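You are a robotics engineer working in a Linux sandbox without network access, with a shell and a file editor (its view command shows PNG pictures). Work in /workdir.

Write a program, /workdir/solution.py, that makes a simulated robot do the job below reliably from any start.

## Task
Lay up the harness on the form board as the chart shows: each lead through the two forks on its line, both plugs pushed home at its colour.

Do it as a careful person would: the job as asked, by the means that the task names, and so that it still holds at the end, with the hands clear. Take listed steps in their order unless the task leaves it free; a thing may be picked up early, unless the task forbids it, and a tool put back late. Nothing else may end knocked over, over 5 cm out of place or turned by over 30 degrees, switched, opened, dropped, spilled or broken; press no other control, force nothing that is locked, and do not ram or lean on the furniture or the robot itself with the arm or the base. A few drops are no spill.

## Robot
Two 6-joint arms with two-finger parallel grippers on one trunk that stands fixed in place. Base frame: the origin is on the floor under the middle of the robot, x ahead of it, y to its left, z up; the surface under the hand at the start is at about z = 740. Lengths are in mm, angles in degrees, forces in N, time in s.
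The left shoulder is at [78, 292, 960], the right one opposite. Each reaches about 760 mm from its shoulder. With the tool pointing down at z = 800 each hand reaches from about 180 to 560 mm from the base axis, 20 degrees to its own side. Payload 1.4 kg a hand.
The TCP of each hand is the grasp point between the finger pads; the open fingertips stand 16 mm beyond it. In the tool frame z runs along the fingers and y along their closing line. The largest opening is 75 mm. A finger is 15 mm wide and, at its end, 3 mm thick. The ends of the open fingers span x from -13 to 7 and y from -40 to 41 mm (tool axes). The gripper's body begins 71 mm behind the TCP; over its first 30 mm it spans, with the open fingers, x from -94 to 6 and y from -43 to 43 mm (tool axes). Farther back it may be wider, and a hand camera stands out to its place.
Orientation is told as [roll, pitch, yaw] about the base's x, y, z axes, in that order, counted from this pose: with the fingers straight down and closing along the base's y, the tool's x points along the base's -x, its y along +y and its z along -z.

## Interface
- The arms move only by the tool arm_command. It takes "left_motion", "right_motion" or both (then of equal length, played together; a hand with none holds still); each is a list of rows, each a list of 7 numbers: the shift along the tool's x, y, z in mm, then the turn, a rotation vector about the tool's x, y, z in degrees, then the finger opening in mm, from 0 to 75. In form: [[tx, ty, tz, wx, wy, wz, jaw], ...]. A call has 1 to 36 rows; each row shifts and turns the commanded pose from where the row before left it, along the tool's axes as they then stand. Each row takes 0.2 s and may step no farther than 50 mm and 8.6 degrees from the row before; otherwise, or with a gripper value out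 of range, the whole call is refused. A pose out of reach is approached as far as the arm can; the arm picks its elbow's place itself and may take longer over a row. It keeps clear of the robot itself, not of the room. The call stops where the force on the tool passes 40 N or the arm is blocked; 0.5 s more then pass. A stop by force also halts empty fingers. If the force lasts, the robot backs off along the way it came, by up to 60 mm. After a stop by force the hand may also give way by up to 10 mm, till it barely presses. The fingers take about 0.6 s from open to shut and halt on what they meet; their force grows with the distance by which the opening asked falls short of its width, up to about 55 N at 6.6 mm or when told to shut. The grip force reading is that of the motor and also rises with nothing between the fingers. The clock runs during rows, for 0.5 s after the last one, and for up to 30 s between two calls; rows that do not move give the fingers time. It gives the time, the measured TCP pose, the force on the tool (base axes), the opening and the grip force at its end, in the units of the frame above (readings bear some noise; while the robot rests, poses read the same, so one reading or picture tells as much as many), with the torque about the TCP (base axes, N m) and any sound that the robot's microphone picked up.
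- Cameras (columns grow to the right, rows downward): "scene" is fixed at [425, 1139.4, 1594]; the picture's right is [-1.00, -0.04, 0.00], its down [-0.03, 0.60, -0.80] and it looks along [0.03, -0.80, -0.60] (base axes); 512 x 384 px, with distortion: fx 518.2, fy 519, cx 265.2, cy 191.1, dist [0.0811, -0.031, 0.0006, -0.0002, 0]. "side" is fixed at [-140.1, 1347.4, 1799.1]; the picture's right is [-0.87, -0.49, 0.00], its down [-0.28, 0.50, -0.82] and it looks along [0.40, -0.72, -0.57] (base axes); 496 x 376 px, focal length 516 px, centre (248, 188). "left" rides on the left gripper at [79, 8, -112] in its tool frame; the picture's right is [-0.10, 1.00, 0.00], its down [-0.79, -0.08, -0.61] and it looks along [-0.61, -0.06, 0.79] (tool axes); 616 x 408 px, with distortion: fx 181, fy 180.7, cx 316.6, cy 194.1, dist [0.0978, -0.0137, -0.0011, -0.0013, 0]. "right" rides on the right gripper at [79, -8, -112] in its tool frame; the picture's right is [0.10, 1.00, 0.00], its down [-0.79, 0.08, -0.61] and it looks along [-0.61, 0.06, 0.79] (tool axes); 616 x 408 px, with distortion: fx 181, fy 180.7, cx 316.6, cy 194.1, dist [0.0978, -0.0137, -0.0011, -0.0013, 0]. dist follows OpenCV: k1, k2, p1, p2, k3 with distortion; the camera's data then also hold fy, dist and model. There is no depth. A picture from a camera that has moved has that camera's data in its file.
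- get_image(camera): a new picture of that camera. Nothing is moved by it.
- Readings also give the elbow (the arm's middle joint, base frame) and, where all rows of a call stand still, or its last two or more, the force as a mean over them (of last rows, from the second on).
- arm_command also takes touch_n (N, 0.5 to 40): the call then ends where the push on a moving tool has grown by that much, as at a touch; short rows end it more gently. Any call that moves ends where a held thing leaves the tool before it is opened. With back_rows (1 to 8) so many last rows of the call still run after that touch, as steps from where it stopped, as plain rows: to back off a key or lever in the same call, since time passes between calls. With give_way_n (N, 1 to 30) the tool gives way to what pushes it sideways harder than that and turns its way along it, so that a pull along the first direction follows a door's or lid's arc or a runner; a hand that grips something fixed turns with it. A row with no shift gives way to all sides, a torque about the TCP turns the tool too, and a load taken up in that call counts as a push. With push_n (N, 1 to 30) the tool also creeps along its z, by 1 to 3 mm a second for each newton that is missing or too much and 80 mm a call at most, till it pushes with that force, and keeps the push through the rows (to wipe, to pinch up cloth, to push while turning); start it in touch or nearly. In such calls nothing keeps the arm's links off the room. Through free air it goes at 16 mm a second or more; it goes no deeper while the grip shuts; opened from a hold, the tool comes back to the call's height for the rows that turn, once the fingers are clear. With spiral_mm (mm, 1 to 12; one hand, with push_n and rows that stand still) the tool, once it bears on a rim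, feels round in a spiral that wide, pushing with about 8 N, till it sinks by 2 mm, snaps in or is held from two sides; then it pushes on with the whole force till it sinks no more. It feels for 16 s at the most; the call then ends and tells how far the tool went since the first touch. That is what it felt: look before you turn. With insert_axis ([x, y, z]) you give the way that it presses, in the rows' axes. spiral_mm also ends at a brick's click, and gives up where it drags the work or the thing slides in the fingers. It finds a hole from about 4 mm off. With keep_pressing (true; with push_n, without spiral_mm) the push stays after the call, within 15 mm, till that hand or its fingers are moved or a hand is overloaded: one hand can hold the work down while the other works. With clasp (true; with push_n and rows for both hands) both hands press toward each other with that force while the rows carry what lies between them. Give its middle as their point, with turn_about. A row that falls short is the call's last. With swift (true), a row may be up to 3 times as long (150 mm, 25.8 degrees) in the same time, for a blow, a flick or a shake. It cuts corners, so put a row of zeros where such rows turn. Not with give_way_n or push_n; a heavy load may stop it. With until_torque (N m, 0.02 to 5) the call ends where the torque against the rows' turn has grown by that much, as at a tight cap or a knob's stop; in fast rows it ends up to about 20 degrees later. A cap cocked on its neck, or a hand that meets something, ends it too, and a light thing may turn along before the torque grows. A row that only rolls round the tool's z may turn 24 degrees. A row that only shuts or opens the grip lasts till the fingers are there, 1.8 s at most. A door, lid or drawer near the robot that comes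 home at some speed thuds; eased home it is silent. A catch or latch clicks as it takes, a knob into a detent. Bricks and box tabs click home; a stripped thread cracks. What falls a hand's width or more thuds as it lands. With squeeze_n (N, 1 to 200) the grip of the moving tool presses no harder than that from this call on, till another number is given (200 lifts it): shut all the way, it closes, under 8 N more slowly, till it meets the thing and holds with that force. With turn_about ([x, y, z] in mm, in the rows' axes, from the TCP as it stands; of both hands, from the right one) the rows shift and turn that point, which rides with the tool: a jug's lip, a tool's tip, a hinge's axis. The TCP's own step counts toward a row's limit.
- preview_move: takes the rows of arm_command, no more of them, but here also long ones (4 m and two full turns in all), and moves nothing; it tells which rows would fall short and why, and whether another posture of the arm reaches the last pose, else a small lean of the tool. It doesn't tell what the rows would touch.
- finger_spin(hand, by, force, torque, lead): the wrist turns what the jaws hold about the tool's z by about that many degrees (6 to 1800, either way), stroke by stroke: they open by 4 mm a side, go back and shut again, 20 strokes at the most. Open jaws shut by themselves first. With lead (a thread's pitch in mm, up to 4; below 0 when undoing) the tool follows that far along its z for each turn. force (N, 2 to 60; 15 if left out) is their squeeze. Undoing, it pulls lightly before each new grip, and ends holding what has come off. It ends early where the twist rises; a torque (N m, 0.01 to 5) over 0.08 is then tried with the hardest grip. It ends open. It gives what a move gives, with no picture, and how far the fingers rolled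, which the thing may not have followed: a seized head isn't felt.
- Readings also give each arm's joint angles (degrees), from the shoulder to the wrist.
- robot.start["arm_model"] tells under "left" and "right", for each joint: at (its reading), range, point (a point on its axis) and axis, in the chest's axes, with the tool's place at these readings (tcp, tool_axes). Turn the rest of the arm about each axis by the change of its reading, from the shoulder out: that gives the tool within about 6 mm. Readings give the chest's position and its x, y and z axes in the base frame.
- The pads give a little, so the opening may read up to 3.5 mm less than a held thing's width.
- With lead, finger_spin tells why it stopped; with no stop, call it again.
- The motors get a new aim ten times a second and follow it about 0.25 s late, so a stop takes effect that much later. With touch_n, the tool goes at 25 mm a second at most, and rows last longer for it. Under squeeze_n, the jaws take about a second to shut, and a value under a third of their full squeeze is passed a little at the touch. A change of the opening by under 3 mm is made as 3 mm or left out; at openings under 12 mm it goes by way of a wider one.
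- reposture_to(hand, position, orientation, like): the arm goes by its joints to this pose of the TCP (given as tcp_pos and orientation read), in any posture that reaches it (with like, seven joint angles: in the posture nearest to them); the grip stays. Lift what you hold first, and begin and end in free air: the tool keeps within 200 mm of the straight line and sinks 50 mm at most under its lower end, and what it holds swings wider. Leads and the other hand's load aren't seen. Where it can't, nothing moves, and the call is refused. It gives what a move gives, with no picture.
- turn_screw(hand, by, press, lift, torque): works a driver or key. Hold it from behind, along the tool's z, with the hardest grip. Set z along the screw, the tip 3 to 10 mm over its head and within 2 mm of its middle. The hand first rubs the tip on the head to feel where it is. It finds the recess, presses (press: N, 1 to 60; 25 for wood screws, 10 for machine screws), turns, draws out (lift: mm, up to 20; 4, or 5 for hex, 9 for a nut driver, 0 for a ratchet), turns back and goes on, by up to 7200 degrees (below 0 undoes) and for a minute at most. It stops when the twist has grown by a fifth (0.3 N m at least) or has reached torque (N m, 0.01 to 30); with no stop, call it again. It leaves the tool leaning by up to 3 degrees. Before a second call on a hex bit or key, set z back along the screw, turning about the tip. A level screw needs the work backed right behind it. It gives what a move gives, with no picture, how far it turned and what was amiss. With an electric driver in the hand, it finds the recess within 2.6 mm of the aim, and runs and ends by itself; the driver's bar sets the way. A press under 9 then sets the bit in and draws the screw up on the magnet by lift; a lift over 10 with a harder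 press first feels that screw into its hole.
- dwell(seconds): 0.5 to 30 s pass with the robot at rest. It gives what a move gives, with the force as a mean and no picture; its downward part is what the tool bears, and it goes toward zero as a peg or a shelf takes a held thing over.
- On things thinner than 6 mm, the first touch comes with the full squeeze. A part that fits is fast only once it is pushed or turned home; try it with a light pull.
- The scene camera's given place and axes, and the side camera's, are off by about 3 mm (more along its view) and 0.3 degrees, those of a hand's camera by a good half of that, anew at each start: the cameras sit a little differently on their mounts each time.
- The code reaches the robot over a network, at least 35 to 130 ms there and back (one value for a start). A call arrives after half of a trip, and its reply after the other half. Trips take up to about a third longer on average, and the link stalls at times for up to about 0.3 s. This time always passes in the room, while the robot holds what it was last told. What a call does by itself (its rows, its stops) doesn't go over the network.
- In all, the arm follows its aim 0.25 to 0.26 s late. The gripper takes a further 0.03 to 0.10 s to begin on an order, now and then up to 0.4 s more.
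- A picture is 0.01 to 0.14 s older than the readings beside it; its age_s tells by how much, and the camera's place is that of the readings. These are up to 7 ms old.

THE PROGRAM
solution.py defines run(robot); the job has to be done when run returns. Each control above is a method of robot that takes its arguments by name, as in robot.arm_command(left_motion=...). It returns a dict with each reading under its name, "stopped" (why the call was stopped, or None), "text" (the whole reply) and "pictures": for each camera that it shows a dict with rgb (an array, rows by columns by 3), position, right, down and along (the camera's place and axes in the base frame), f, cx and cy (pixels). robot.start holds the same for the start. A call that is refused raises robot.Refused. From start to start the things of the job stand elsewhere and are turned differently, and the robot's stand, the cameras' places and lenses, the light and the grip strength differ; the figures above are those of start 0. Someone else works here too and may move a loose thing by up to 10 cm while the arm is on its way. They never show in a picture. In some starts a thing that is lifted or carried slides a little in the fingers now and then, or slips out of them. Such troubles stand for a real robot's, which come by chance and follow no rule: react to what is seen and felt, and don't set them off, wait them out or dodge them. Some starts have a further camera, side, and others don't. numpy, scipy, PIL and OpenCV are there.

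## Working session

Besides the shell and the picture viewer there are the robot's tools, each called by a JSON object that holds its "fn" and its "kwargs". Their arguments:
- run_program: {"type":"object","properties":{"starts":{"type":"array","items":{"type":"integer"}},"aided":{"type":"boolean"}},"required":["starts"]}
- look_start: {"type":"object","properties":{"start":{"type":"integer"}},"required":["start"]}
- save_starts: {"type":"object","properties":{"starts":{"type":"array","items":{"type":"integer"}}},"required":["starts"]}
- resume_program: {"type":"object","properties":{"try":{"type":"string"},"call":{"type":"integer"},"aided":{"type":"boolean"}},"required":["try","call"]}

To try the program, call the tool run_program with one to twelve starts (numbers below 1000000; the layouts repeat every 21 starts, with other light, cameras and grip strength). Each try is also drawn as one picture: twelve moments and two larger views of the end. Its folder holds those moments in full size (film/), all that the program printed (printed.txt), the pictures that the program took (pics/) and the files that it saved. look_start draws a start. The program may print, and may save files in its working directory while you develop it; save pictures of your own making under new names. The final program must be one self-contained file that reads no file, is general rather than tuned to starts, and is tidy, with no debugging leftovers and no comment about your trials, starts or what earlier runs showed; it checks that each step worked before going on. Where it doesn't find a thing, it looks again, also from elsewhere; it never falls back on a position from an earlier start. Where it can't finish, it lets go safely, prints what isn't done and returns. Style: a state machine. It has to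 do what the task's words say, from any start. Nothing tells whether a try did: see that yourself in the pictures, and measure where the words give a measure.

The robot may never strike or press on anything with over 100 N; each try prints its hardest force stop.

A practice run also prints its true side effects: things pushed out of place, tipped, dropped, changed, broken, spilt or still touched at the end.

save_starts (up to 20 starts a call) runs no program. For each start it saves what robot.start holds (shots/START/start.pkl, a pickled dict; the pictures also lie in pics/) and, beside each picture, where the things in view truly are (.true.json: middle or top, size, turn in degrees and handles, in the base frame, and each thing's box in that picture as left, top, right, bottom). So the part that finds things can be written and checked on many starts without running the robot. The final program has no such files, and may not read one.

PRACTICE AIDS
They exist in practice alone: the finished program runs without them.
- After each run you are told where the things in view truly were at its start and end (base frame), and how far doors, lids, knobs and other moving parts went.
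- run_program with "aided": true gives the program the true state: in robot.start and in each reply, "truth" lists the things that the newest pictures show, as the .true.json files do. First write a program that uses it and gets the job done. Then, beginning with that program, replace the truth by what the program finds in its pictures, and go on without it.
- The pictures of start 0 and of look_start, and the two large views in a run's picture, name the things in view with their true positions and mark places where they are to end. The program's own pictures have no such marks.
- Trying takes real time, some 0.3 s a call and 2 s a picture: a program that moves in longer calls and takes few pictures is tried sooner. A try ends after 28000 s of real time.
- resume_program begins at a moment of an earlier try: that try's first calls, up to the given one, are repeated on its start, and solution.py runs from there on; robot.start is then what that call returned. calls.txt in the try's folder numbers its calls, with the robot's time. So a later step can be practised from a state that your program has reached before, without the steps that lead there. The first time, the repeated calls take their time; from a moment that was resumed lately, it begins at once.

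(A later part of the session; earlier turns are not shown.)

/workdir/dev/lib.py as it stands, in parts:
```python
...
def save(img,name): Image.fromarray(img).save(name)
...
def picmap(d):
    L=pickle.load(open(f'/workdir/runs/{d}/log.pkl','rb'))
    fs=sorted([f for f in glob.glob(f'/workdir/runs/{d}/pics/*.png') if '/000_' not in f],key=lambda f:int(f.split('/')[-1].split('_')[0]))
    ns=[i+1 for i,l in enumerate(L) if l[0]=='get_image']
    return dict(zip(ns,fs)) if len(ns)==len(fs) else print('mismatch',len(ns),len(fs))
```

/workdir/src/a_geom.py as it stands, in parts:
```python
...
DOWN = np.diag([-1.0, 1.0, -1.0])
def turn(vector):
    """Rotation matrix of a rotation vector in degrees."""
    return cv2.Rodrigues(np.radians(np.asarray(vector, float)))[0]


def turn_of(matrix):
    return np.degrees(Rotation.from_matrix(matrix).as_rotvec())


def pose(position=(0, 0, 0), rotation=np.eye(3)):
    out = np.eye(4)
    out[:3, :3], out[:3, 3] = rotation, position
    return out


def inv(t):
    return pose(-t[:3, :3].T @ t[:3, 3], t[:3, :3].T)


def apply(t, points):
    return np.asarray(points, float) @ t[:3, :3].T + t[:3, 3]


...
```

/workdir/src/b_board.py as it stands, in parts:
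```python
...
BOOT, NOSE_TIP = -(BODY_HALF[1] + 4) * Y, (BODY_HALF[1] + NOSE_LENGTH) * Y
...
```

View /workdir/runs/035_start11/film.png

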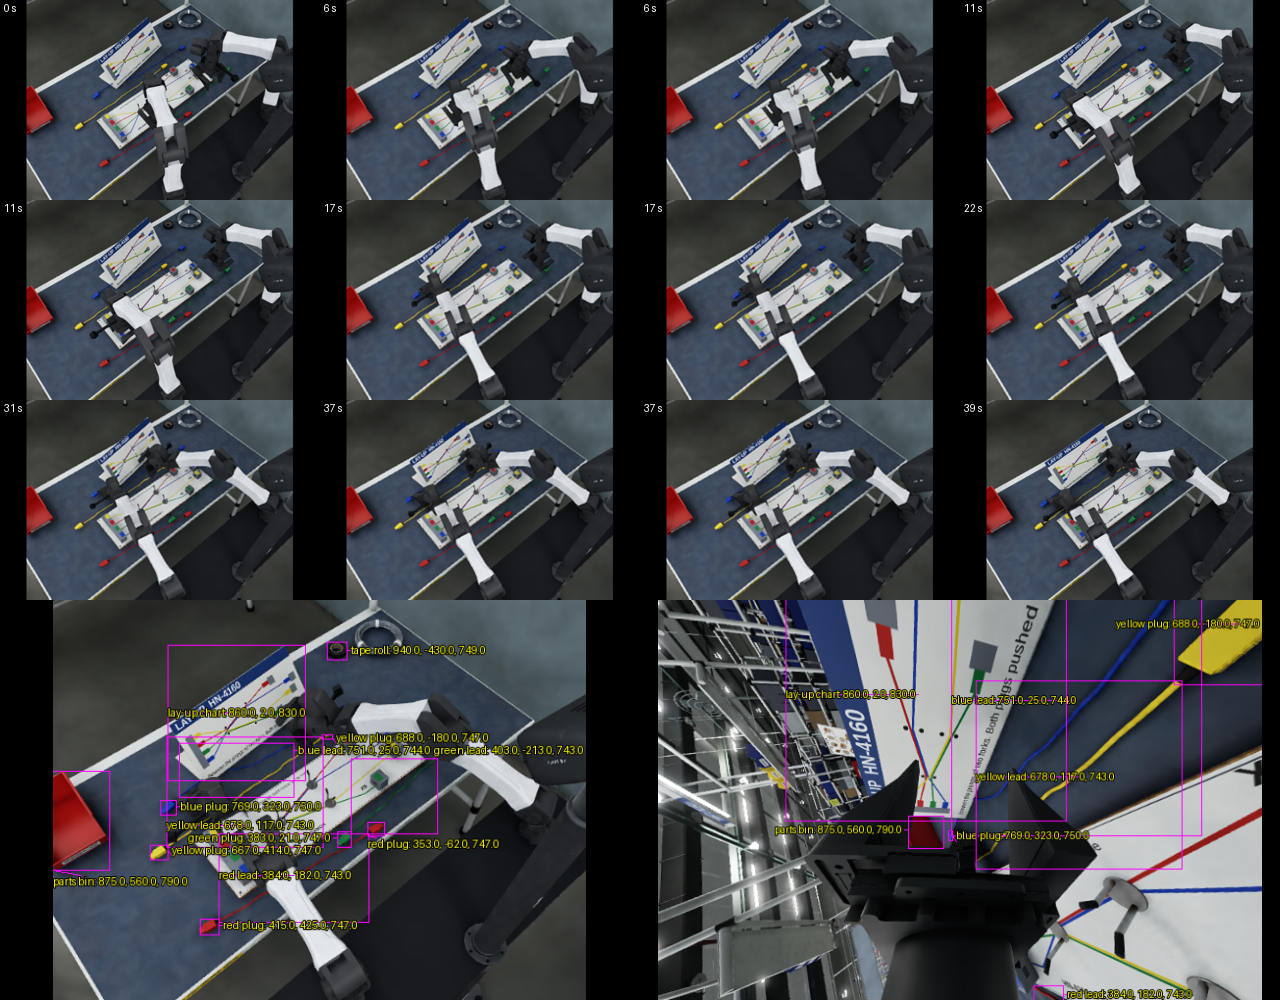

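```bash
cd /workdir; python3 -c "
from PIL import Image
import numpy as np
fs=['runs/035_start11/pics/017_left.png','runs/035_start11/pics/020_left.png','runs/035_start11/pics/029_right.png','runs/035_start11/pics/014_left.png']
ims=[np.array(Image.open(f).convert('RGB')) for f in fs]
Image.fromarray(np.vstack([np.hstack(ims[:2]),np.hstack(ims[2:])])).save('tmp/m.png')
"; ls runs/032_start11/pics runs/033_start14/pics runs/034_start11/pics runs/034_start14/pics | grep png | tr '\n' ' '; cat runs/034_start11/printed.txt runs/034_start14/printed.txt runs/032_start11/printed.txt runs/033_start14/printed.txt; cat shots/11/pics/*left.true.json | head -60
```

```text
000_left.png 000_right.png 000_scene.png 000_side.png 000_left.png 000_right.png 000_scene.png 000_side.png 000_left.png 000_right.png 000_scene.png 000_side.png 004_left.png 005_right.png 008_left.png 009_right.png 011_scene.png 000_left.png 000_right.png 000_scene.png 000_side.png 005_left.png 006_right.png 008_left.png 009_right.png 012_scene.png real 21
Traceback (most recent call last):
  File "solution.py", line 1689, in run
    job,rig,chart,near,far,f=prepare(robot)
                             ~~~~~~~^^^^^^^
  File "solution.py", line 1673, in prepare
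    chart=things(robot,'chart')[0]
          ~~~~~~~~~~~~~~~~~~~~~^^^
IndexError: list index out of range
real 25
Traceback (most recent call last):
  File "solution.py", line 1689, in run
    job,rig,chart,near,far,f=prepare(robot)
                             ~~~~~~~^^^^^^^
  File "solution.py", line 1673, in prepare
    chart=things(robot,'chart')[0]
          ~~~~~~~~~~~~~~~~~~~~~^^^
IndexError: list index out of range
{"time_s": 0.0, "things": [{"name": "red lead", "centre": [384.0, 182.0, 743.0], "corners": [[412.0, 403.0, 747.0], [412.0, 403.0, 747.0], [355.0, -40.0, 747.0], [355.0, -40.0, 747.0]], "top_z": 747.0, "box": [228, 150, 453, 160]}, {"name": "red plug", "centre": [415.0, 425.0, 747.0], "size": [20.0, 15.0, 48.0], "yaw": -7.0, "tilt": 90, "foot_top_z": [740.0, 755.0], "box": [452, 151, 483, 164]}, {"name": "red plug", "centre": [353.0, -62.0, 747.0], "size": [20.0, 15.0, 48.0], "yaw": 173.0, "tilt": 90, "foot_top_z": [740.0, 755.0], "box": [202, 147, 229, 159]}, {"name": "blue lead", "centre": [750.0, -56.0, 743.0], "corners": [[777.0, 222.0, 747.0], [777.0, 222.0, 747.0], [731.0, -339.0, 747.0], [731.0, -339.0, 747.0]], "top_z": 748.0, "box": [271, 259, 304, 265]}, {"name": "blue plug", "centre": [773.0, 244.0, 747.0], "size": [20.0, 15.0, 48.0], "yaw": 12.0, "tilt": 90, "foot_top_z": [740.0, 755.0]}, {"name": "blue plug", "centre": [729.0, -361.0, 747.0], "size": [20.0, 15.0, 48.0], "yaw": 175.0, "tilt": 90, "foot_top_z": [740.0, 755.0], "box": [168, 263, 183, 271]}, {"name": "yellow lead", "centre": [678.0, 117.0, 743.0], "corners": [[688.0, -158.0, 747.0], [668.0, 392.0, 747.0], [668.0, 392.0, 747.0], [688.0, -158.0, 747.0]], "top_z": 747.0, "box": [271, 243, 375, 251]}, {"name": "yellow plug", "centre": [667.0, 414.0, 747.0], "size": [20.0, 15.0, 48.0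], "yaw": 2.0, "tilt": 90, "foot_top_z": [740.0, 755.0]}, {"name": "yellow plug", "centre": [688.0, -180.0, 747.0], "size": [20.0, 15.0, 48.0], "yaw": -178.0, "tilt": 90, "foot_top_z": [740.0, 755.0]}, {"name": "green lead", "centre": [403.0, -213.0, 743.0], "corners": [[421.0, -426.0, 747.0], [385.0, -1.0, 747.0], [385.0, -1.0, 747.0], [421.0, -426.0, 747.0]], "top_z": 747.0, "box": [69, 161, 251, 194]}, {"name": "green plug", "centre": [383.0, 21.0, 747.0], "size": [20.0, 15.0, 48.0], "yaw": 5.0, "tilt": 90, "foot_top_z": [740.0, 755.0], "box": [251, 157, 274, 170]}, {"name": "green plug", "centre": [423.0, -448.0, 747.0], "size": [20.0, 15.0, 48.0], "yaw": -175.0, "tilt": 90, "foot_top_z": [740.0, 755.0], "box": [46, 189, 74, 200]}]}cat: runs/032_start11/printed.txt: No such file or directory
cat: runs/033_start14/printed.txt: No such file or directory
```

View /workdir/tmp/m.png

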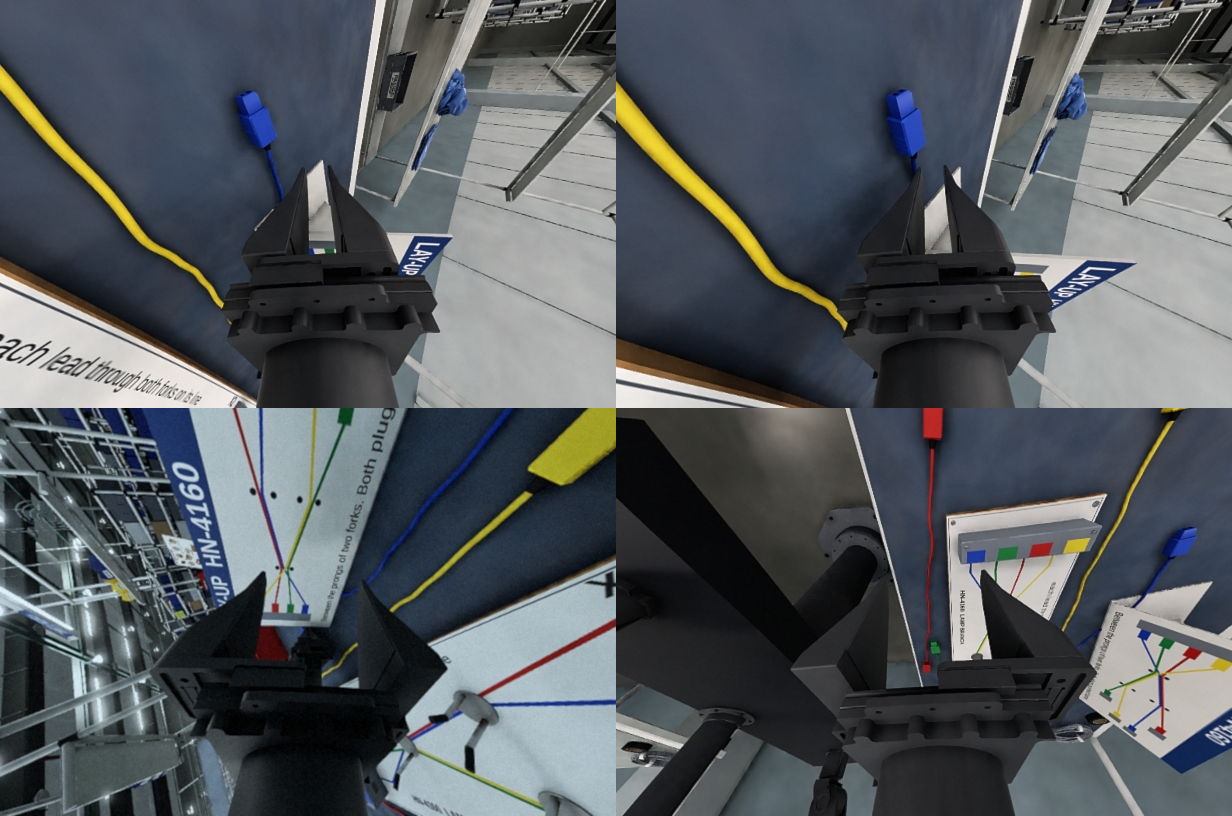

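```bash
cd /workdir; grep -n -E "STATE|plan|shut|found|hang|hold|#" runs/036_start8/trace.txt | awk '/yellow| y[AB] /' | cut -c1-190 | head -90
```

```text
343:324 STATE  locate yellow
344:328 found yA [793.1 314.7 747.5] -10.0
345:328 found yB [ 699.9 -272.5  747.5] 170.0
346:328 STATE  pick yellow
347:328 plan yB False (54, '-35/0')
357:340 shut yB (39, 48) 0.95 boot [ 6.5  0.6 12. ] [-31.9   3.    0.5] w 5.7 err [-0.4 -1.   1.5] y-1 p2 [-1.8 -0.3  0. ]
358:340 plan yA False (91, '55/0')
367:351 shut yA (0, 0) 0.55 boot [3.2 9.4 9.2] [74.7 -0.8  5.4] w 0.0 err [-11.3  14.4  13.1] y2 p1 [-0.6  0.2  0.3]
368:353 STATE  pick yellow
369:353 plan yA False (91, '55/0')
372:355 STATE  locate yellow
373:358 found yA [823.2 301.8 747.5] -10.0
374:358 STATE  pick yellow
375:358 plan yA False None
376:358 STATE  hoist yellow
379:361 STATE  take_stock yellow
380:362 hold yB (227, 282) 0.00 boot [ 6.5  0.6 12. ] [-31.9   3.    0.5] w 0.0 err [-12.6  63.6 218.4] y4 p2
381:366 STATE  locate yellow
382:370 found yB [811.2 264.8 747.5] -20.0
383:370 STATE  pick yellow
384:370 plan yB False None
385:370 plan yA False None
388:373 STATE  pick yellow
389:373 plan yB False None
390:373 plan yA False (105, '60/0')
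397:379 STATE  pick yellow
398:379 plan yB False None
399:379 plan yA False (114, '65/0')
404:383 STATE  pick yellow
405:383 plan yB False None
406:383 plan yA False (114, '65/0')
409:385 STATE  pick yellow
410:385 plan yB False None
411:385 plan yA False None
414:387 STATE  pick yellow
415:387 plan yB False None
416:387 plan yA False (114, '65/0')
423:393 STATE  pick yellow
424:393 plan yB False None
425:393 plan yA False (114, '65/0')
430:397 STATE  pick yellow
431:397 plan yB False None
432:397 plan yA False (114, '65/0')
435:399 STATE  pick yellow
436:399 plan yB False None
437:399 plan yA False None
440:401 STATE  pick yellow
441:401 plan yB False None
442:401 plan yA False (114, '65/0')
449:407 STATE  pick yellow
450:407 plan yB False None
451:407 plan yA False (114, '65/0')
456:411 STATE  pick yellow
457:411 plan yB False None
458:411 plan yA False (114, '65/0')
461:413 STATE  pick yellow
462:413 plan yB False None
463:413 plan yA False None
466:415 STATE  pick yellow
467:415 plan yB False None
468:415 plan yA False (114, '65/0')
475:421 STATE  pick yellow
476:421 plan yB False None
477:421 plan yA False (114, '65/0')
482:425 STATE  pick yellow
483:425 plan yB False None
484:425 plan yA False (114, '65/0')
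487:427 STATE  pick yellow
488:427 plan yB False None
489:427 plan yA False None
492:429 STATE  pick yellow
493:429 plan yB False None
494:429 plan yA False (114, '65/0')
501:435 STATE  pick yellow
502:435 plan yB False None
503:435 plan yA False (105, '60/0')
508:439 STATE  pick yellow
509:439 plan yB False None
510:439 plan yA False (114, '65/0')
513:441 STATE  pick yellow
514:441 plan yB False None
515:441 plan yA False None
518:443 STATE  pick yellow
519:443 plan yB False None
520:443 plan yA False (114, '65/0')
527:449 STATE  pick yellow
528:449 plan yB False None
529:449 plan yA False (114, '65/0')
534:453 STATE  pick yellow
535:453 plan yB False None
```

```bash
cd /workdir; cat dev/pk2.py; python3 dev/pk2.py 026 027 030 036 2>&1 | cut -c1-200 | head -80
```

```text
exec(open('/workdir/dev/lib.py').read())
import re
for r in sys.argv[1:]:
  for d in sorted(glob.glob(f'/workdir/runs/{r}_*')):
    try: E=pickle.load(open(d+'/ev.pkl','rb')); L=pickle.load(open(d+'/log.pkl','rb'))
    except Exception: continue
    last=None
    for n,tag,col,idx,cam,tool,p,s,t,board in E:
        if tag=='sight': last=(n,tool,p,t,board)
        if tag=='shut' and last and t and last[3]:
            H=inv(tool)@p; R=turn_of(H[:3,:3]@np.array([[0,1,0],[1,0,0],[0,0,-1.]]))
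            if abs(R[0])<28: continue
            side='left' if idx==0 else 'right'
            w=[l[2][side+'_gripper_width'] for l in L[:n] if l[0]=='arm_command'][-1]
            t0=last[3]; A=turn(t0['yaw']*Z); out=np.sign(A[0,0])
            mv=(np.array(t['centre'])-t0['centre'])@A
            off=board[:3,3]-[530,50*round(board[1,3]/50),752]
            e=(apply(last[2],[0,2,0])-off-t0['centre'])@A; e2=(apply(p,[0,2,0])-off-t['centre'])@A
            print(d[14:].ljust(12),n,col[0],idx,f"roll {R[0]:4.0f} tilt {R[1]:3.0f} yaw {(t0['yaw']+90)%180-90:3.0f} w {w:4.1f} boot",np.round(apply(H,BOOT)),'moved',np.round(mv*(out,1,1)),f"{(t['yaw']-t0['yaw']+180)%360-180:3.0f}",'err',np.round(e*(out,1,1)),np.round(e2*(out,1,1)))
026_start0   22 r 1 roll  -33 tilt   4 yaw  -8 w  7.0 boot [ 4.  0. 11.] moved [3. 7. 0.]   0 err [-0.  1.  1.] [-2.  1.  3.]
026_start0   201 b 0 roll   37 tilt  -1 yaw -12 w  7.0 boot [ 2. -1. 16.] moved [14. -0.  1.]  -3 err [2. 1. 3.] [2. 1. 2.]
026_start0   276 y 1 roll  -44 tilt   6 yaw -12 w  5.5 boot [ 4.  0. 14.] moved [1. 2. 1.]   0 err [ 1. -0.  1.] [ 5.  0. -1.]
026_start10  184 b 1 roll  -39 tilt  -0 yaw   1 w  0.0 boot [ 3.  4. 17.] moved [15.  5.  0.]   5 err [ 1. -0.  2.] [0. 4. 5.]
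026_start10  194 b 1 roll  -42 tilt   2 yaw   5 w  7.0 boot [ 3. -0. 11.] moved [5. 4. 1.]  -1 err [ 2. -1.  1.] [-0.  4.  4.]
026_start10  205 b 0 roll   38 tilt  -2 yaw   1 w  7.0 boot [ 2. -1. 13.] moved [10. -1.  1.]  -2 err [ 0.  2. -1.] [1. 5. 1.]
026_start10  300 y 1 roll  -44 tilt  -1 yaw  -2 w  6.7 boot [ 2.  0. 12.] moved [2. 1. 1.]  -2 err [ 0. -0.  2.] [ 3. -2. -1.]
026_start10  310 y 0 roll   35 tilt  -2 yaw  -2 w  6.7 boot [ 2. -1. 14.] moved [10.  0.  1.]  -1 err [-2.  1.  2.] [-0.  1. -0.]
026_start12  203 b 0 roll   33 tilt  -1 yaw  -4 w  5.4 boot [ 5. -1. 13.] moved [1. 0. 1.]   2 err [0. 0. 1.] [ 2.  1. -0.]
026_start12  290 y 1 roll  -53 tilt   6 yaw   5 w  6.8 boot [ 2.  0. 15.] moved [9. 1. 1.]   3 err [0. 1. 3.] [3. 0. 1.]
026_start12  299 y 0 roll   37 tilt  -0 yaw   5 w  7.1 boot [ 3. -0. 12.] moved [ 6. -1.  1.]  -4 err [-1. -0.  2.] [1. 2. 1.]
026_start2   20 r 1 roll  -30 tilt   4 yaw  -5 w  6.6 boot [ 4.  0. 11.] moved [-2.  3.  1.]   0 err [-2.  2.  2.] [-2.  1.  2.]
026_start2   204 b 1 roll  -43 tilt   2 yaw   8 w  7.1 boot [ 3.  0. 13.] moved [7. 6. 1.]   1 err [0. 0. 2.] [-1.  2.  4.]
026_start2   327 y 1 roll  -43 tilt  12 yaw   0 w  5.8 boot [ 5.  0. 13.] moved [6. 1. 1.]  -6 err [ 2. -0.  1.] [ 3. -1. -0.]
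026_start2   338 y 0 roll   33 tilt   1 yaw   1 w  7.0 boot [ 4. -0. 11.] moved [8. 2. 1.]  -3 err [-2. -0.  2.] [-2. -0.  1.]
026_start9   254 y 1 roll  -41 tilt   0 yaw   2 w  7.0 boot [ 2.  0. 13.] moved [4. 3. 1.]  -2 err [-0.  0.  3.] [ 1. -0.  0.]
026_start9   265 y 0 roll   37 tilt  -0 yaw   2 w  7.0 boot [ 2. -0. 13.] moved [ 9. -0.  1.]  -2 err [1. 0. 2.] [ 2. -1. -0.]
027_start1   21 r 1 roll  -34 tilt   4 yaw  -1 w  6.1 boot [ 5.  0. 12.] moved [0. 7. 0.]  -3 err [-0.  0.  2.] [-2.  2.  3.]
027_start1   31 r 1 roll  -31 tilt  10 yaw  -2 w  0.0 boot [ 3. -1. 11.] moved [22. -1.  0.]   6 err [-1.  1.  3.] [-23.   5.   1.]
027_start1   43 r 1 roll  -34 tilt  11 yaw   5 w  6.5 boot [ 4.  0. 13.] moved [3. 3. 1.]   5 err [-1.  1.  2.] [-1.  0.  0.]
027_start1   411 y 1 roll  -45 tilt  17 yaw  -7 w  5.8 boot [ 5.  0. 14.] moved [2. 2. 1.]   0 err [ 2. -2.  1.] [ 3. -0. -0.]
027_start1   422 y 0 roll   56 tilt   2 yaw  -7 w  0.0 boot [-8.  0. 17.] moved [23. -2.  0.]  -6 err [-3.  5.  5.] [-6.  4. 10.]
027_start18  99 g 1 roll   32 tilt   2 yaw   5 w  7.2 boot [ 3.  0. 10.] moved [3. 4. 1.]   1 err [1. 0. 1.] [1. 0. 1.]
027_start18  294 y 1 roll  -34 tilt   1 yaw   7 w  0.0 boot [ 4.  2. 17.] moved [19.  4.  0.]   5 err [-0.  0.  4.] [-1.  2.  7.]
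027_start18  305 y 1 roll  -29 tilt   2 yaw  12 w  0.0 boot [  5. -12.  12.] moved [10.  3.  0.]   2 err [0. 1. 3.] [8. 5. 2.]
027_start18  318 y 1 roll  -40 tilt   0 yaw  20 w  6.9 boot [ 3.  0. 12.] moved [3. 3. 1.]   0 err [-6.  7.  2.] [ 4. 12.  6.]
027_start3   179 b 1 roll  -34 tilt   2 yaw  -3 w  7.0 boot [ 3.  0. 11.] moved [3. 5. 1.]   1 err [2. 0. 2.] [2. 1. 2.]
027_start3   190 b 0 roll   60 tilt  17 yaw  -4 w  4.6 boot [ 6. -1. 15.] moved [ 8. -1.  1.]   1 err [ 6. -1. -4.] [ 9. -1. -3.]
027_start5   192 b 1 roll  -31 tilt   3 yaw  -4 w  6.9 boot [ 3.  0. 11.] moved [3. 4. 1.]  -1 err [-0.  1.  3.] [-2.  1.  2.]
027_start5   202 b 0 roll   57 tilt  -0 yaw  -2 w  5.7 boot [ 3. -0. 16.] moved [16. -1.  1.]  -4 err [4. 2. 0.] [ 6. -2.  1.]
027_start5   368 y 0 roll   33 tilt -22 yaw -21 w  0.0 boot [ 2. -0. 11.] moved [0. 0. 0.]   0 err [ 2. -2.  2.] [18. -2.  1.]
027_start5   379 y 0 roll   33 tilt  -2 yaw -21 w  6.6 boot [ 3. -1. 12.] moved [3. 8. 1.]  -5 err [-1.  0.  2.] [ 2.  0. -1.]
030_start11  204 b 1 roll  -42 tilt   3 yaw  -5 w  7.0 boot [ 4. -0. 11.] moved [5. 2. 0.]  -2 err [-1.  0.  2.] [-0.  2.  4.]
030_start11  213 b 0 roll   53 tilt   5 yaw  11 w  2.8 boot [10.  0. 13.] moved [13. -2.  1.]  -2 err [ 1. -5. -2.] [ 2. -2.  1.]
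030_start11  227 b 0 roll   59 tilt   0 yaw   2 w  5.0 boot [ 7. -0. 12.] moved [ 7. -1.  1.]   2 err [ 1. -5. -0.] [ 5. -4.  1.]
030_start11  317 y 1 roll  -35 tilt   2 yaw   2 w  6.4 boot [ 4.  0. 10.] moved [3. 1. 1.]   0 err [-1.  1.  2.] [-1.  1.  2.]
030_start3   204 y 1 roll  -43 tilt   1 yaw  34 w  7.0 boot [ 4. -0. 12.] moved [ 4. 14.  0.]  -3 err [1. 1. 4.] [3. 1. 3.]
030_start3   306 b 1 roll  -35 tilt   2 yaw  -2 w  7.0 boot [ 3.  0. 11.] moved [5. 8. 1.]  -1 err [ 3. -0.  2.] [2. 1. 2.]
030_start3   316 b 0 roll   65 tilt   7 yaw  -3 w  6.5 boot [ 3. -0. 14.] moved [ 9. -1.  1.]  -3 err [ 4. -2. -5.] [ 8. -4. -4.]
030_start5   194 y 0 roll   38 tilt  -2 yaw  -4 w  6.9 boot [ 2. -0. 12.] moved [5. 7. 1.]   1 err [-0. -1.  2.] [ 2. -2.  0.]
030_start5   311 b 1 roll  -40 tilt   2 yaw  -4 w  6.9 boot [ 3.  0. 10.] moved [4. 3. 1.]  -1 err [-0.  1.  2.] [-1.  2.  1.]
030_start5   321 b 0 roll   72 tilt  -2 yaw  -3 w  6.9 boot [ 3. -0. 15.] moved [18. -0.  3.]  -9 err [ 1. -0. -0.] [ 3. -1.  1.]
030_start7   42 r 1 roll  -28 tilt   3 yaw  -7 w  7.0 boot [ 4.  1. 11.] moved [-2.  3.  1.]   0 err [-2.  0.  4.] [-2. -0.  2.]
030_start7   53 r 0 roll  -34 tilt  -9 yaw  -7 w  7.0 boot [ 2. -0. 13.] moved [-2.  3.  1.]  -1 err [-1.  0. -0.] [-1.  0.  1.]
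030_start7   273 y 1 roll  -34 tilt   2 yaw  15 w  6.8 boot [ 3.  0. 12.] moved [1. 4. 1.]  -5 err [-1.  1.  3.] [1. 0. 1.]
030_start7   447 b 1 roll  -48 tilt  -0 yaw   5 w  7.0 boot [ 3. -0. 12.] moved [6. 6. 1.]  -1 err [-0.  3.  2.] [0. 4. 2.]
030_start7   463 b 0 roll   38 tilt  -1 yaw   8 w  6.8 boot [ 3. -1. 13.] moved [ 7. -1.  1.]   0 err [ 2. -1.  0.] [3. 2. 1.]
036_start13  200 b 1 roll  -49 tilt   1 yaw  -2 w  7.2 boot [ 3.  0. 11.] moved [7. 5. 1.]   0 err [ 1. -3.  1.] [ 2. -0.  1.]
036_start13  210 b 0 roll   48 tilt  -3 yaw  -2 w  0.0 boot [ 2.  4. 21.] moved [27. -0.  0.] -10 err [ 2. -3. -1.] [-1.  1.  2.]
036_start13  222 b 0 roll   75 tilt   3 yaw  -9 w  0.0 boot [ 1. 14.  6.] moved [33. -4.  0.] -11 err [ 3. -1. -2.] [-18.  12.  13.]
036_start13  335 y 1 roll  -50 tilt  20 yaw  14 w  6.0 boot [ 5.  0. 15.] moved [11.  2.  1.]   8 err [ 3. -0.  0.] [2. 1. 2.]
036_start15  198 b 1 roll  -29 tilt   3 yaw  -4 w  7.3 boot [ 3.  1. 10.] moved [3. 6. 1.]   0 err [-1. -0.  2.] [-1.  3.  3.]
036_start15  215 b 0 roll   38 tilt  10 yaw  -4 w  4.9 boot [ 7. -1. 13.] moved [ 3. -1.  1.]   3 err [2. 0. 0.] [ 2.  1. -1.]
036_start15  333 y 1 roll  -37 tilt   0 yaw   1 w  6.8 boot [ 3.  1. 13.] moved [8. 1. 1.]  -1 err [2. 1. 2.] [2. 1. 2.]
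036_start15  344 y 0 roll   37 tilt   1 yaw   1 w  7.0 boot [ 3. -0. 12.] moved [10. -0.  1.]  -2 err [-1.  1.  2.] [-0.  0.  2.]
036_start16  213 b 1 roll  -34 tilt   2 yaw  -5 w  7.0 boot [ 3.  0. 10.] moved [3. 5. 1.]   0 err [1. 0. 1.] [0. 2. 2.]
036_start16  222 b 0 roll   38 tilt  -1 yaw  -5 w  7.3 boot [ 1. -1. 14.] moved [12.  1.  1.]  -1 err [3. 1. 1.] [1. 1. 1.]
036_start16  344 y 1 roll  -46 tilt   3 yaw  -2 w  4.6 boot [ 8.  1. 13.] moved [ 3. -0.  1.]  -5 err [-0.  1.  4.] [2. 3. 1.]
036_start16  355 y 0 roll   39 tilt  -1 yaw  -2 w  6.8 boot [ 3. -1. 15.] moved [11.  1.  1.]  -4 err [1. 2. 2.] [9. 3. 2.]
036_start17  35 r 1 roll  -33 tilt   1 yaw  -1 w  7.0 boot [ 3.  0. 11.] moved [-2.  5.  1.]   1 err [-1.  3.  3.] [-1.  2.  1.]
036_start17  240 b 1 roll  -44 tilt   1 yaw  -7 w  7.0 boot [ 3.  0. 11.] moved [4. 6. 1.]  -2 err [ 2. -0.  2.] [ 1. -0.  3.]
036_start17  251 b 0 roll   54 tilt  -1 yaw  -7 w  7.0 boot [ 2. -1. 14.] moved [16. -1.  1.]  -3 err [ 1. -2. -1.] [ 3.  3. -1.]
036_start17  351 y 1 roll  -48 tilt   8 yaw   2 w  5.8 boot [ 4.  0. 14.] moved [8. 0. 1.]  -2 err [ 3. -1.  1.] [ 5. -0. -1.]
036_start17  362 y 0 roll   37 tilt  -1 yaw   2 w  6.8 boot [ 3. -0. 13.] moved [11.  2.  0.]  -3 err [-2.  2.  2.] [-2.  2.  1.]
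036_start19  354 b 1 roll  -35 tilt   1 yaw   3 w  7.0 boot [ 4. -0. 10.] moved [3. 7. 1.]  -3 err [-2.  1.  2.] [-1.  1.  4.]
036_start4   220 y 1 roll  -75 tilt   6 yaw  10 w  0.0 boot [ -2. -10.   9.] moved [27.  6.  0.]   4 err [0. 2. 3.] [-16.   9.  13.]
036_start4   334 b 1 roll  -43 tilt   2 yaw   3 w  7.1 boot [ 3. -0. 11.] moved [6. 8. 1.]  -1 err [ 1. -0.  2.] [0. 1. 3.]
036_start4   344 b 0 roll   44 tilt   5 yaw   3 w  6.8 boot [ 2. -1. 14.] moved [11. -1.  1.]  -6 err [2. 2. 3.] [2. 1. 1.]
036_start6   196 b 1 roll  -33 tilt   1 yaw  -5 w  7.2 boot [ 3.  0. 10.] moved [3. 2. 1.]  -1 err [1. 1. 3.] [1. 1. 2.]
036_start6   206 b 0 roll   37 tilt  -2 yaw  -5 w  7.2 boot [ 2. -1. 15.] moved [8. 1. 1.]  -1 err [-2.  1.  1.] [2. 1. 0.]
036_start6   310 y 1 roll  -53 tilt  -0 yaw   1 w  0.0 boot [ 0. -4. 21.] moved [26. -1.  0.]   5 err [-2.  0.  5.] [-6.  5.  8.]
036_start6   321 y 1 roll  -75 tilt   4 yaw   6 w  0.0 boot [-4. -3. 13.] moved [23. -1.  0.]  14 err [-3. -0.  4.] [-14.   9.  11.]
036_start6   335 y 1 roll  -58 tilt  13 yaw  21 w  0.0 boot [ 2.  0. 17.] moved [20.  9.  0.]  17 err [ 1.  2. -1.] [-5.  1.  4.]
036_start6   348 y 0 roll   44 tilt   0 yaw   2 w  7.2 boot [ 4.  0. 11.] moved [7. 4. 1.]   0 err [-1. -2.  4.] [-1.  1.  1.]
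036_start7   50 r 0 roll  -33 tilt  -9 yaw  -7 w  6.8 boot [ 2. -0. 13.] moved [-4.  5.  1.]   1 err [-1. -0.  0.] [-0. -0.  1.]
036_start7   251 y 1 roll  -37 tilt   3 yaw  15 w  6.8 boot [ 4.  0. 13.] moved [1. 7. 1.]  -7 err [-1.  1.  2.] [1. 0. 1.]
036_start7   393 b 1 roll  -44 tilt   2 yaw   5 w  0.0 boot [ 4. -1. 17.] moved [16. 10.  0.]   3 err [-1.  3.  3.] [-1.  4.  5.]
036_start7   404 b 1 roll  -49 tilt  -3 yaw   9 w  0.0 boot [ 2. -1. 12.] moved [30. -1.  0.]  11 err [ 0. -2.  1.] [-21.  18.   1.]
036_start7   418 b 1 roll  -56 tilt   9 yaw  20 w  0.0 boot [ 5. -8. 15.] moved [12. 14.  0.]   0 err [-2.  3.  3.] [-2.  6.  9.]
036_start7   435 b 0 roll   38 tilt   1 yaw   6 w  5.0 boot [ 7. -1. 13.] moved [4. 7. 1.]   3 err [2. 1. 3.] [3. 2. 0.]
```

```bash
cd /workdir; cat > dev/pk3.py <<'EOF'
exec(open('/workdir/dev/lib.py').read())
def rd(rep,side):
    return pose(rep[side+'_tcp_pos'],Rotation.from_euler('xyz',rep[side+'_orientation'],degrees=True).as_matrix()@DOWN)
rows=[]
for r in sys.argv[1:]:
  for d in sorted(glob.glob(f'/workdir/runs/{r}_*')):
    try: E=pickle.load(open(d+'/ev.pkl','rb')); L=pickle.load(open(d+'/log.pkl','rb'))
    except Exception: continue
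    last=None
    for n,tag,col,idx,cam,tool,p,s,t,board in E:
        if tag=='sight': last=(n,tool,p,t,board)
        if tag=='shut' and last and t and last[3]:
            H=inv(tool)@p; R=turn_of(H[:3,:3]@np.array([[0,1,0],[1,0,0],[0,0,-1.]]))
            if abs(R[0])<28: continue
            side='left' if idx==0 else 'right'
            C=[l for l in L[:n] if l[0]=='arm_command'][-4:]
            w=C[-1][2][side+'_gripper_width']
            t0=last[3]; A=turn(t0['yaw']*Z); out=np.sign(A[0,0])
            mv=(np.array(t['centre'])-t0['centre'])@A
            T=[rd(c[2],side) for c in C]; tip=[apply(x,16*Z) for x in T]
            cmd=T[0]; cs=[]
            for c in C[1:]:
                for row in c[1][side+'_motion']: cmd=cmd@pose(row[:3],turn(row[3:6]))
                cs.append(apply(cmd,16*Z))
            f=lambda v:np.round((v-tip[0])@A*(out,1,1)).astype(int)
            rows.append((w,f"{d[14:]:12}{n:4} {col[0]}{idx} r{R[0]:4.0f}/{R[1]:3.0f} w {w:4.1f} b{np.round(apply(H,BOOT)).astype(int)} mv{np.round(mv*(out,1,1))[:2].astype(int)} read {f(tip[1])}{f(tip[2])}{f(tip[3])} cmd {f(cs[0])}{f(cs[1])} Fz {[c[2][side+'_contact_force'][2] for c in C]}"))
for w,s in sorted(rows): print(s)
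EOF
python3 dev/pk3.py 030 036 | cut -c1-200
```

```text
036_start13  210 b0 r  48/ -3 w  0.0 b[ 2  4 21] mv[27  0] read [ 8 12 -1][19 12  1][18 12  0] cmd [  0  22 -16][  7  24 -20] Fz [1.4, 2.3, 3.1, 0.0]
036_start13  222 b0 r  75/  3 w  0.0 b[ 1 14  6] mv[33 -4] read [ 8 11  0][18 15 -2][14 18 -9] cmd [ -1  18 -16][ -6  19 -47] Fz [1.4, 2.8, 4.4, 5.0]
036_start4   220 y1 r -75/  6 w  0.0 b[ -2 -10   9] mv[27  6] read [10  5 -3][11  6 -3][11  6 -3] cmd [-18  -3 -61][-18  -3 -61] Fz [2.7, 7.2, 1.0, 0.5]
036_start6   310 y1 r -53/ -0 w  0.0 b[ 0 -4 21] mv[26 -1] read [ 6 12 -2][16 11 -2][16 12 -1] cmd [  1  19 -16][ 10  19 -21] Fz [1.2, 0.8, 1.2, 0.9]
036_start6   321 y1 r -75/  4 w  0.0 b[-4 -3 13] mv[23 -1] read [11  9  5][10  9  4][11  9  3] cmd [-37  12 -94][-37  12 -94] Fz [1.7, 0.6, -0.7, -0.5]
036_start6   335 y1 r -58/ 13 w  0.0 b[ 2  0 17] mv[20  9] read [ 6  0 -1][6 0 1][6 0 1] cmd [ -42   -7 -110][ -42   -7 -110] Fz [3.0, 1.8, 0.8, 0.2]
036_start7   393 b1 r -44/  2 w  0.0 b[ 4 -1 17] mv[16 10] read [ 6 14  0][16 15  1][15 15  0] cmd [  0  15 -14][  6  15 -18] Fz [-0.3, 1.5, 2.0, 0.9]
036_start7   404 b1 r -49/ -3 w  0.0 b[ 2 -1 12] mv[30 -1] read [ 7 10 -9][13 10  3][ 8  9 -3] cmd [-42  -6 -89][-42  -6 -89] Fz [1.9, 2.4, 0.9, -0.2]
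036_start7   418 b1 r -56/  9 w  0.0 b[ 5 -8 15] mv[12 14] read [ 6 17 -1][16 20 -7][ 14  19 -13] cmd [  0  16 -17][-21   5 -92] Fz [0.7, 1.1, 8.1, 7.3]
036_start8   351 y0 r  75/ -1 w  0.0 b[3 9 9] mv[30 -3] read [ 7 17  0][20 18  0][18 19 -3] cmd [  3  19 -10][ 13  19 -15] Fz [1.3, 1.2, 1.6, 0.3]
036_start8   525 y0 r 103/ 32 w  0.0 b[ -7 -21  14] mv[ 5 -1] read [12 -1 -2][12 -1 -2][10 -1 -9] cmd [13 -2 -5][13 -2 -5] Fz [2.3, 1.2, 1.6, 1.2]
030_start11  213 b0 r  53/  5 w  2.8 b[10  0 13] mv[13 -2] read [ 5  5 -1][16  3 -2][16  3 -3] cmd [  4  17 -12][ 12  17 -17] Fz [0.5, 2.6, 3.7, 0.7]
036_start16  344 y1 r -46/  3 w  4.6 b[ 8  1 13] mv[3 0] read [ 1  7 -7][10  5 -8][ 11   5 -10] cmd [  4  16 -12][ 11  17 -16] Fz [0.3, 2.2, 2.7, 1.5]
036_start15  215 b0 r  38/ 10 w  4.9 b[ 7 -1 13] mv[ 3 -1] read [ 1  3 -1][ 5  3 -2][ 7  3 -3] cmd [ -2  16 -18][  5  16 -17] Fz [1.6, 7.9, 5.1, 3.0]
030_start11  227 b0 r  59/  0 w  5.0 b[ 7  0 12] mv[ 7 -1] read [ 6  5 -1][17  3 -4][17  4 -7] cmd [  2  15 -16][ -4  20 -56] Fz [1.8, 2.6, 5.9, 4.1]
036_start7   435 b0 r  38/  1 w  5.0 b[ 7 -1 13] mv[4 7] read [2 4 0][ 8  6 -2][11 12 -3] cmd [  1  21 -12][  9  23 -11] Fz [2.7, 3.9, 3.6, 2.5]
036_start8   340 y1 r -32/  3 w  5.7 b[ 7  1 12] mv[3 4] read [ 0  4 -1][ 4  5 -3][ 7  9 -2] cmd [ -3  16 -15][  4  16 -14] Fz [1.2, 5.1, 3.0, 0.0]
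036_start17  351 y1 r -48/  8 w  5.8 b[ 4  0 14] mv[8 0] read [ 3  7 -1][13  7 -3][14  7 -4] cmd [  0  15 -14][  5  15 -18] Fz [0.7, 2.6, 2.5, 0.8]
036_start13  335 y1 r -50/ 20 w  6.0 b[ 5  0 15] mv[11  2] read [5 8 0][15 10 -3][20 10 -3] cmd [  0  14 -14][ -9  16 -40] Fz [0.9, 0.7, 7.1, 5.4]
036_start8   501 y1 r -34/  2 w  6.0 b[ 6  0 10] mv[3 4] read [ 1  6 -1][ 7  6 -2][ 9  9 -2] cmd [  1  15 -10][ 7 15 -9] Fz [0.7, 7.3, 2.9, 1.8]
030_start11  317 y1 r -35/  2 w  6.4 b[ 4  0 10] mv[3 1] read [ 3  6 -1][ 8  7 -2][10  9 -2] cmd [ -2  19 -13][  5  20 -11] Fz [0.4, 5.8, 2.0, 1.6]
030_start3   316 b0 r  65/  7 w  6.5 b[ 3  0 14] mv[ 9 -1] read [ 6  6 -1][18  8 -4][18  8 -6] cmd [ -1  15 -19][ -1  20 -48] Fz [0.9, 3.1, 4.0, 3.9]
030_start7   273 y1 r -34/  2 w  6.8 b[ 3  0 12] mv[1 4] read [ 0  5 -3][ 7 11 -4][ 9 11 -3] cmd [  1  15 -11][ 6 15 -9] Fz [0.7, 5.0, 1.0, 2.2]
030_start7   463 b0 r  38/ -1 w  6.8 b[ 3 -1 13] mv[ 7 -1] read [6 9 0][15  8 -1][15  8 -2] cmd [  2  17 -12][ 10  17 -11] Fz [2.1, 3.3, 2.1, 1.9]
036_start15  333 y1 r -37/  0 w  6.8 b[ 3  1 13] mv[8 1] read [-1  4 -8][  7   8 -10][  7   8 -11] cmd [ -2  14 -16][  2  17 -19] Fz [-0.1, 3.3, 3.5, 2.2]
036_start16  355 y0 r  39/ -1 w  6.8 b[ 3 -1 15] mv[11  1] read [ 8 11  1][17 12 -1][19 11  0] cmd [ 3 17 -7][ -7  14 -38] Fz [1.1, 1.5, 3.5, 5.0]
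036_start17  362 y0 r  37/ -1 w  6.8 b[ 3  0 13] mv[11  2] read [ 2  9 -7][ 7 10 -8][11 10 -7] cmd [ 3 13 -9][  5  14 -12] Fz [-0.4, 3.0, 3.0, 1.9]
036_start4   344 b0 r  44/  5 w  6.8 b[ 2 -1 14] mv[11 -1] read [ 2 10 -1][11 11 -3][11 11 -3] cmd [ -1  18 -14][  5  21 -18] Fz [0.8, 2.9, 1.8, 2.0]
036_start7    50 r0 r -33/ -9 w  6.8 b[ 2  0 13] mv[-4  5] read [-1 11 -1][-4 11 -2][-4 11 -3] cmd [ 4 19 -8][ -4  17 -12] Fz [0.0, 5.9, 5.5, 6.6]
036_start7   251 y1 r -37/  3 w  6.8 b[ 4  0 13] mv[1 7] read [ 3  9 -3][ 9 10 -4][ 9 10 -4] cmd [  0  14 -12][  8  15 -10] Fz [0.5, 3.3, 2.9, 1.7]
030_start5   194 y0 r  38/ -2 w  6.9 b[ 2  0 12] mv[5 7] read [ 4 12 -1][12 14 -2][12 14 -3] cmd [ 4 14 -7][  8  16 -11] Fz [0.7, 3.8, 1.4, 2.4]
030_start5   311 b1 r -40/  2 w  6.9 b[ 3  0 10] mv[4 3] read [ 1 11 -3][ 6 12 -5][ 7 12 -5] cmd [ -1  17 -10][  4  18 -13] Fz [1.2, 2.1, 2.6, 1.9]
030_start5   321 b0 r  72/ -2 w  6.9 b[ 3  0 15] mv[18  0] read [ 8  9 -1][22  7 -1][22  8  0] cmd [  0  14 -16][  9  14 -22] Fz [1.4, 2.9, 3.6, 2.3]
030_start11  204 b1 r -42/  3 w  7.0 b[ 4  0 11] mv[5 2] read [ 3 10 -1][ 9 10 -2][11 10 -2] cmd [  1  16 -12][  5  16 -16] Fz [0.3, 3.1, 4.3, 2.1]
030_start3   204 y1 r -43/  1 w  7.0 b[ 4  0 12] mv[ 4 14] read [ 4 15 -6][10 16 -7][12 17 -6] cmd [  0  13 -12][  5  11 -17] Fz [0.0, 1.5, 1.6, 1.9]
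030_start3   306 b1 r -35/  2 w  7.0 b[ 3  0 11] mv[5 8] read [ 5 13  1][ 9 14  0][10 14  0] cmd [ 5 12 -3][ 7 11 -6] Fz [-0.2, 1.2, 1.0, 0.2]
030_start7    42 r1 r -28/  3 w  7.0 b[ 4  1 11] mv[-2  3] read [ 1  9 -3][ 4  9 -4][ 5  9 -4] cmd [ 3 14 -9][  5  14 -12] Fz [0.8, 4.7, 4.6, 3.9]
030_start7    53 r0 r -34/ -9 w  7.0 b[ 2  0 13] mv[-2  3] read [-1  8  0][-4  8 -2][-5  8 -3] cmd [ -1  14 -10][ -9  13 -14] Fz [1.4, 5.5, 7.2, 4.5]
030_start7   447 b1 r -48/ -0 w  7.0 b[ 3  0 12] mv[6 6] read [ 3 11  0][11 12 -1][11 13 -1] cmd [ -1  14 -13][  4  16 -17] Fz [-0.2, 2.1, 2.6, 1.6]
036_start15  344 y0 r  37/  1 w  7.0 b[ 3  0 12] mv[10  0] read [ 3  9 -1][11  9 -2][13  9 -1] cmd [  0  14 -11][ 7 16 -9] Fz [0.0, 2.0, 2.5, 2.0]
036_start16  213 b1 r -34/  2 w  7.0 b[ 3  0 10] mv[3 5] read [ 4 11 -1][ 7 10 -1][ 8 11 -2] cmd [ -3  12 -13][  4  12 -10] Fz [0.3, 4.6, 2.5, 1.1]
036_start17   35 r1 r -33/  1 w  7.0 b[ 3  0 11] mv[-2  5] read [ 1 10 -3][ 3 10 -4][ 4 10 -4] cmd [ 1 14 -9][ 7  9 -9] Fz [-0.2, 4.0, 2.9, 3.1]
036_start17  240 b1 r -44/  1 w  7.0 b[ 3  0 11] mv[4 6] read [ 4 10  0][11 10 -2][11 10 -2] cmd [  1  14 -11][  6  14 -15] Fz [0.5, 2.2, 0.7, 2.2]
036_start17  251 b0 r  54/ -1 w  7.0 b[ 2 -1 14] mv[16 -1] read [7 9 0][20 11 -2][21 11 -3] cmd [  0  20 -17][  9  22 -22] Fz [1.1, 3.4, 5.2, 2.2]
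036_start19  354 b1 r -35/  1 w  7.0 b[ 4  0 10] mv[3 7] read [ 2 12 -4][ 7 13 -5][ 7 13 -5] cmd [ 4 16 -6][  7  16 -10] Fz [-0.2, 1.9, 2.5, 1.7]
036_start4   334 b1 r -43/  2 w  7.1 b[ 3  0 11] mv[6 8] read [ 4 13 -1][10 14 -2][10 15 -2] cmd [  0  15 -11][  4  17 -15] Fz [0.4, 2.3, 3.2, 1.9]
036_start13  200 b1 r -49/  1 w  7.2 b[ 3  0 11] mv[7 5] read [ 5 11 -1][13 11 -2][15 11 -3] cmd [  0  17 -13][  6  17 -17] Fz [1.3, 4.1, 2.9, 2.3]
036_start6   196 b1 r -33/  1 w  7.2 b[ 3  0 10] mv[3 2] read [ 4  9 -3][ 7  8 -3][ 7  9 -3] cmd [ -3  16 -13][  2  16 -12] Fz [0.0, 2.5, 1.9, 1.2]
036_start6   206 b0 r  37/ -2 w  7.2 b[ 2 -1 15] mv[8 1] read [ 5 10 -4][10  9 -5][11 10 -5] cmd [ -1  18 -14][  3  20 -18] Fz [0.9, 1.0, 2.8, 1.7]
036_start6   348 y0 r  44/  0 w  7.2 b[ 4  0 11] mv[7 4] read [ 3 14 -9][  9  14 -10][ 10  14 -10] cmd [  3  18 -11][  7  18 -15] Fz [1.3, 1.9, 2.9, 0.8]
036_start8   228 b0 r  37/ -1 w  7.2 b[ 2 -1 12] mv[5 0] read [ 2  6 -2][10 10 -3][10 10 -3] cmd [  1  18 -13][  9  17 -12] Fz [-0.3, 4.5, 2.0, 1.5]
036_start15  198 b1 r -29/  3 w  7.3 b[ 3  1 10] mv[3 6] read [ 2 12 -3][ 7 14 -4][ 7 15 -4] cmd [ 3 18 -5][ 5 20 -6] Fz [0.1, 2.5, 3.1, 1.8]
036_start16  222 b0 r  38/ -1 w  7.3 b[ 1 -1 14] mv[12  1] read [ 6 10  0][12 10 -1][13 10 -2] cmd [  0  18 -12][  4  21 -16] Fz [2.1, 3.2, 3.9, 2.9]
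```

```bash
cd /workdir; sed -n 374,383p runs/036_start8/trace.txt | cut -c1-220; cat dev/ims.py; python3 - <<'EOF'
exec(open('/workdir/dev/lib.py').read())
m=picmap('036_start8'); print([(n,f.split('/')[-1]) for n,f in m.items() if 349<=n<=372])
L=pickle.load(open('runs/036_start8/log.pkl','rb'))
for n in range(358,367): l=L[n-1]; print(n,l[0],l[2].get('stopped'),l[2].get('heard'),l[2].get('right_tcp_pos'),l[2].get('right_gripper_width'),l[2].get('right_contact_force'),l[2].get('time'),len(l[1].get('right_motion',[])))
EOF
```

```text
358 STATE  pick yellow
358 plan yA False None
358 STATE  hoist yellow
359 ~ left sag [-0.3 -0.8  0.6  0.8  1.8 -0.5]
   # 360 stopped in row 15 (right hand): the held thing left the tool; the commanded pose is now the measured one [] thud
361 STATE  take_stock yellow
362 hold yB (227, 282) 0.00 boot [ 6.5  0.6 12. ] [-31.9   3.    0.5] w 0.0 err [-12.6  63.6 218.4] y4 p2
366 STATE  locate yellow
370 found yB [811.2 264.8 747.5] -20.0
370 STATE  pick yellow
exec(open('/workdir/dev/lib.py').read())
d=sys.argv[1]; M=picmap(d); ims=[]; z=float(sys.argv[2])
for n in sys.argv[3:]:
    n=min(M,key=lambda k:abs(k-int(n))); im=np.array(Image.open(M[n]).convert('RGB')); im=cv2.resize(im,(int(616*z),int(408*z)),interpolation=cv2.INTER_CUBIC)
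    cv2.putText(im,str(n),(5,20),0,0.7,(255,0,255),2); ims.append(im)
save(tile(ims,max(1,int(1900/616/z))),'/workdir/tmp/m.png')
[(351, '393_left.png'), (355, '397_left.png'), (356, '398_scene.png'), (357, '399_side.png'), (358, '400_left.png'), (362, '404_right.png'), (367, '409_scene.png'), (368, '410_side.png'), (369, '411_left.png'), (370, '412_right.png')]
358 get_image None None None None None None 0
359 arm_command None None [696.6, -261.9, 753.7] 5.7 [-1.0, -0.1, 2.0] 467.0 0
360 arm_command stopped in row 15 (right hand): the held thing left the tool; the commanded pose is now the measured one thud [687.2, -239.3, 968.2] 0.0 [2.7, 1.4, -0.1] 470.5 36
361 arm_command None None [687.3, -239.9, 967.1] 0.0 [0.3, -0.4, 0.4] 471.8 4
362 get_image None None None None None None 0
363 arm_command None None [687.3, -239.9, 967.1] 0.0 [0.5, -0.5, 0.5] 473.4 0
364 arm_command None None [687.3, -239.8, 967.1] 0.0 [-0.5, 0.5, 0.0] 475.4 0
365 arm_command None None [687.4, -239.8, 967.2] 16.1 [-0.1, -1.4, -0.2] 476.8 4
366 arm_command None None [677.0, -238.2, 1012.2] 16.1 [-2.2, -0.6, -1.1] 478.8 7
```

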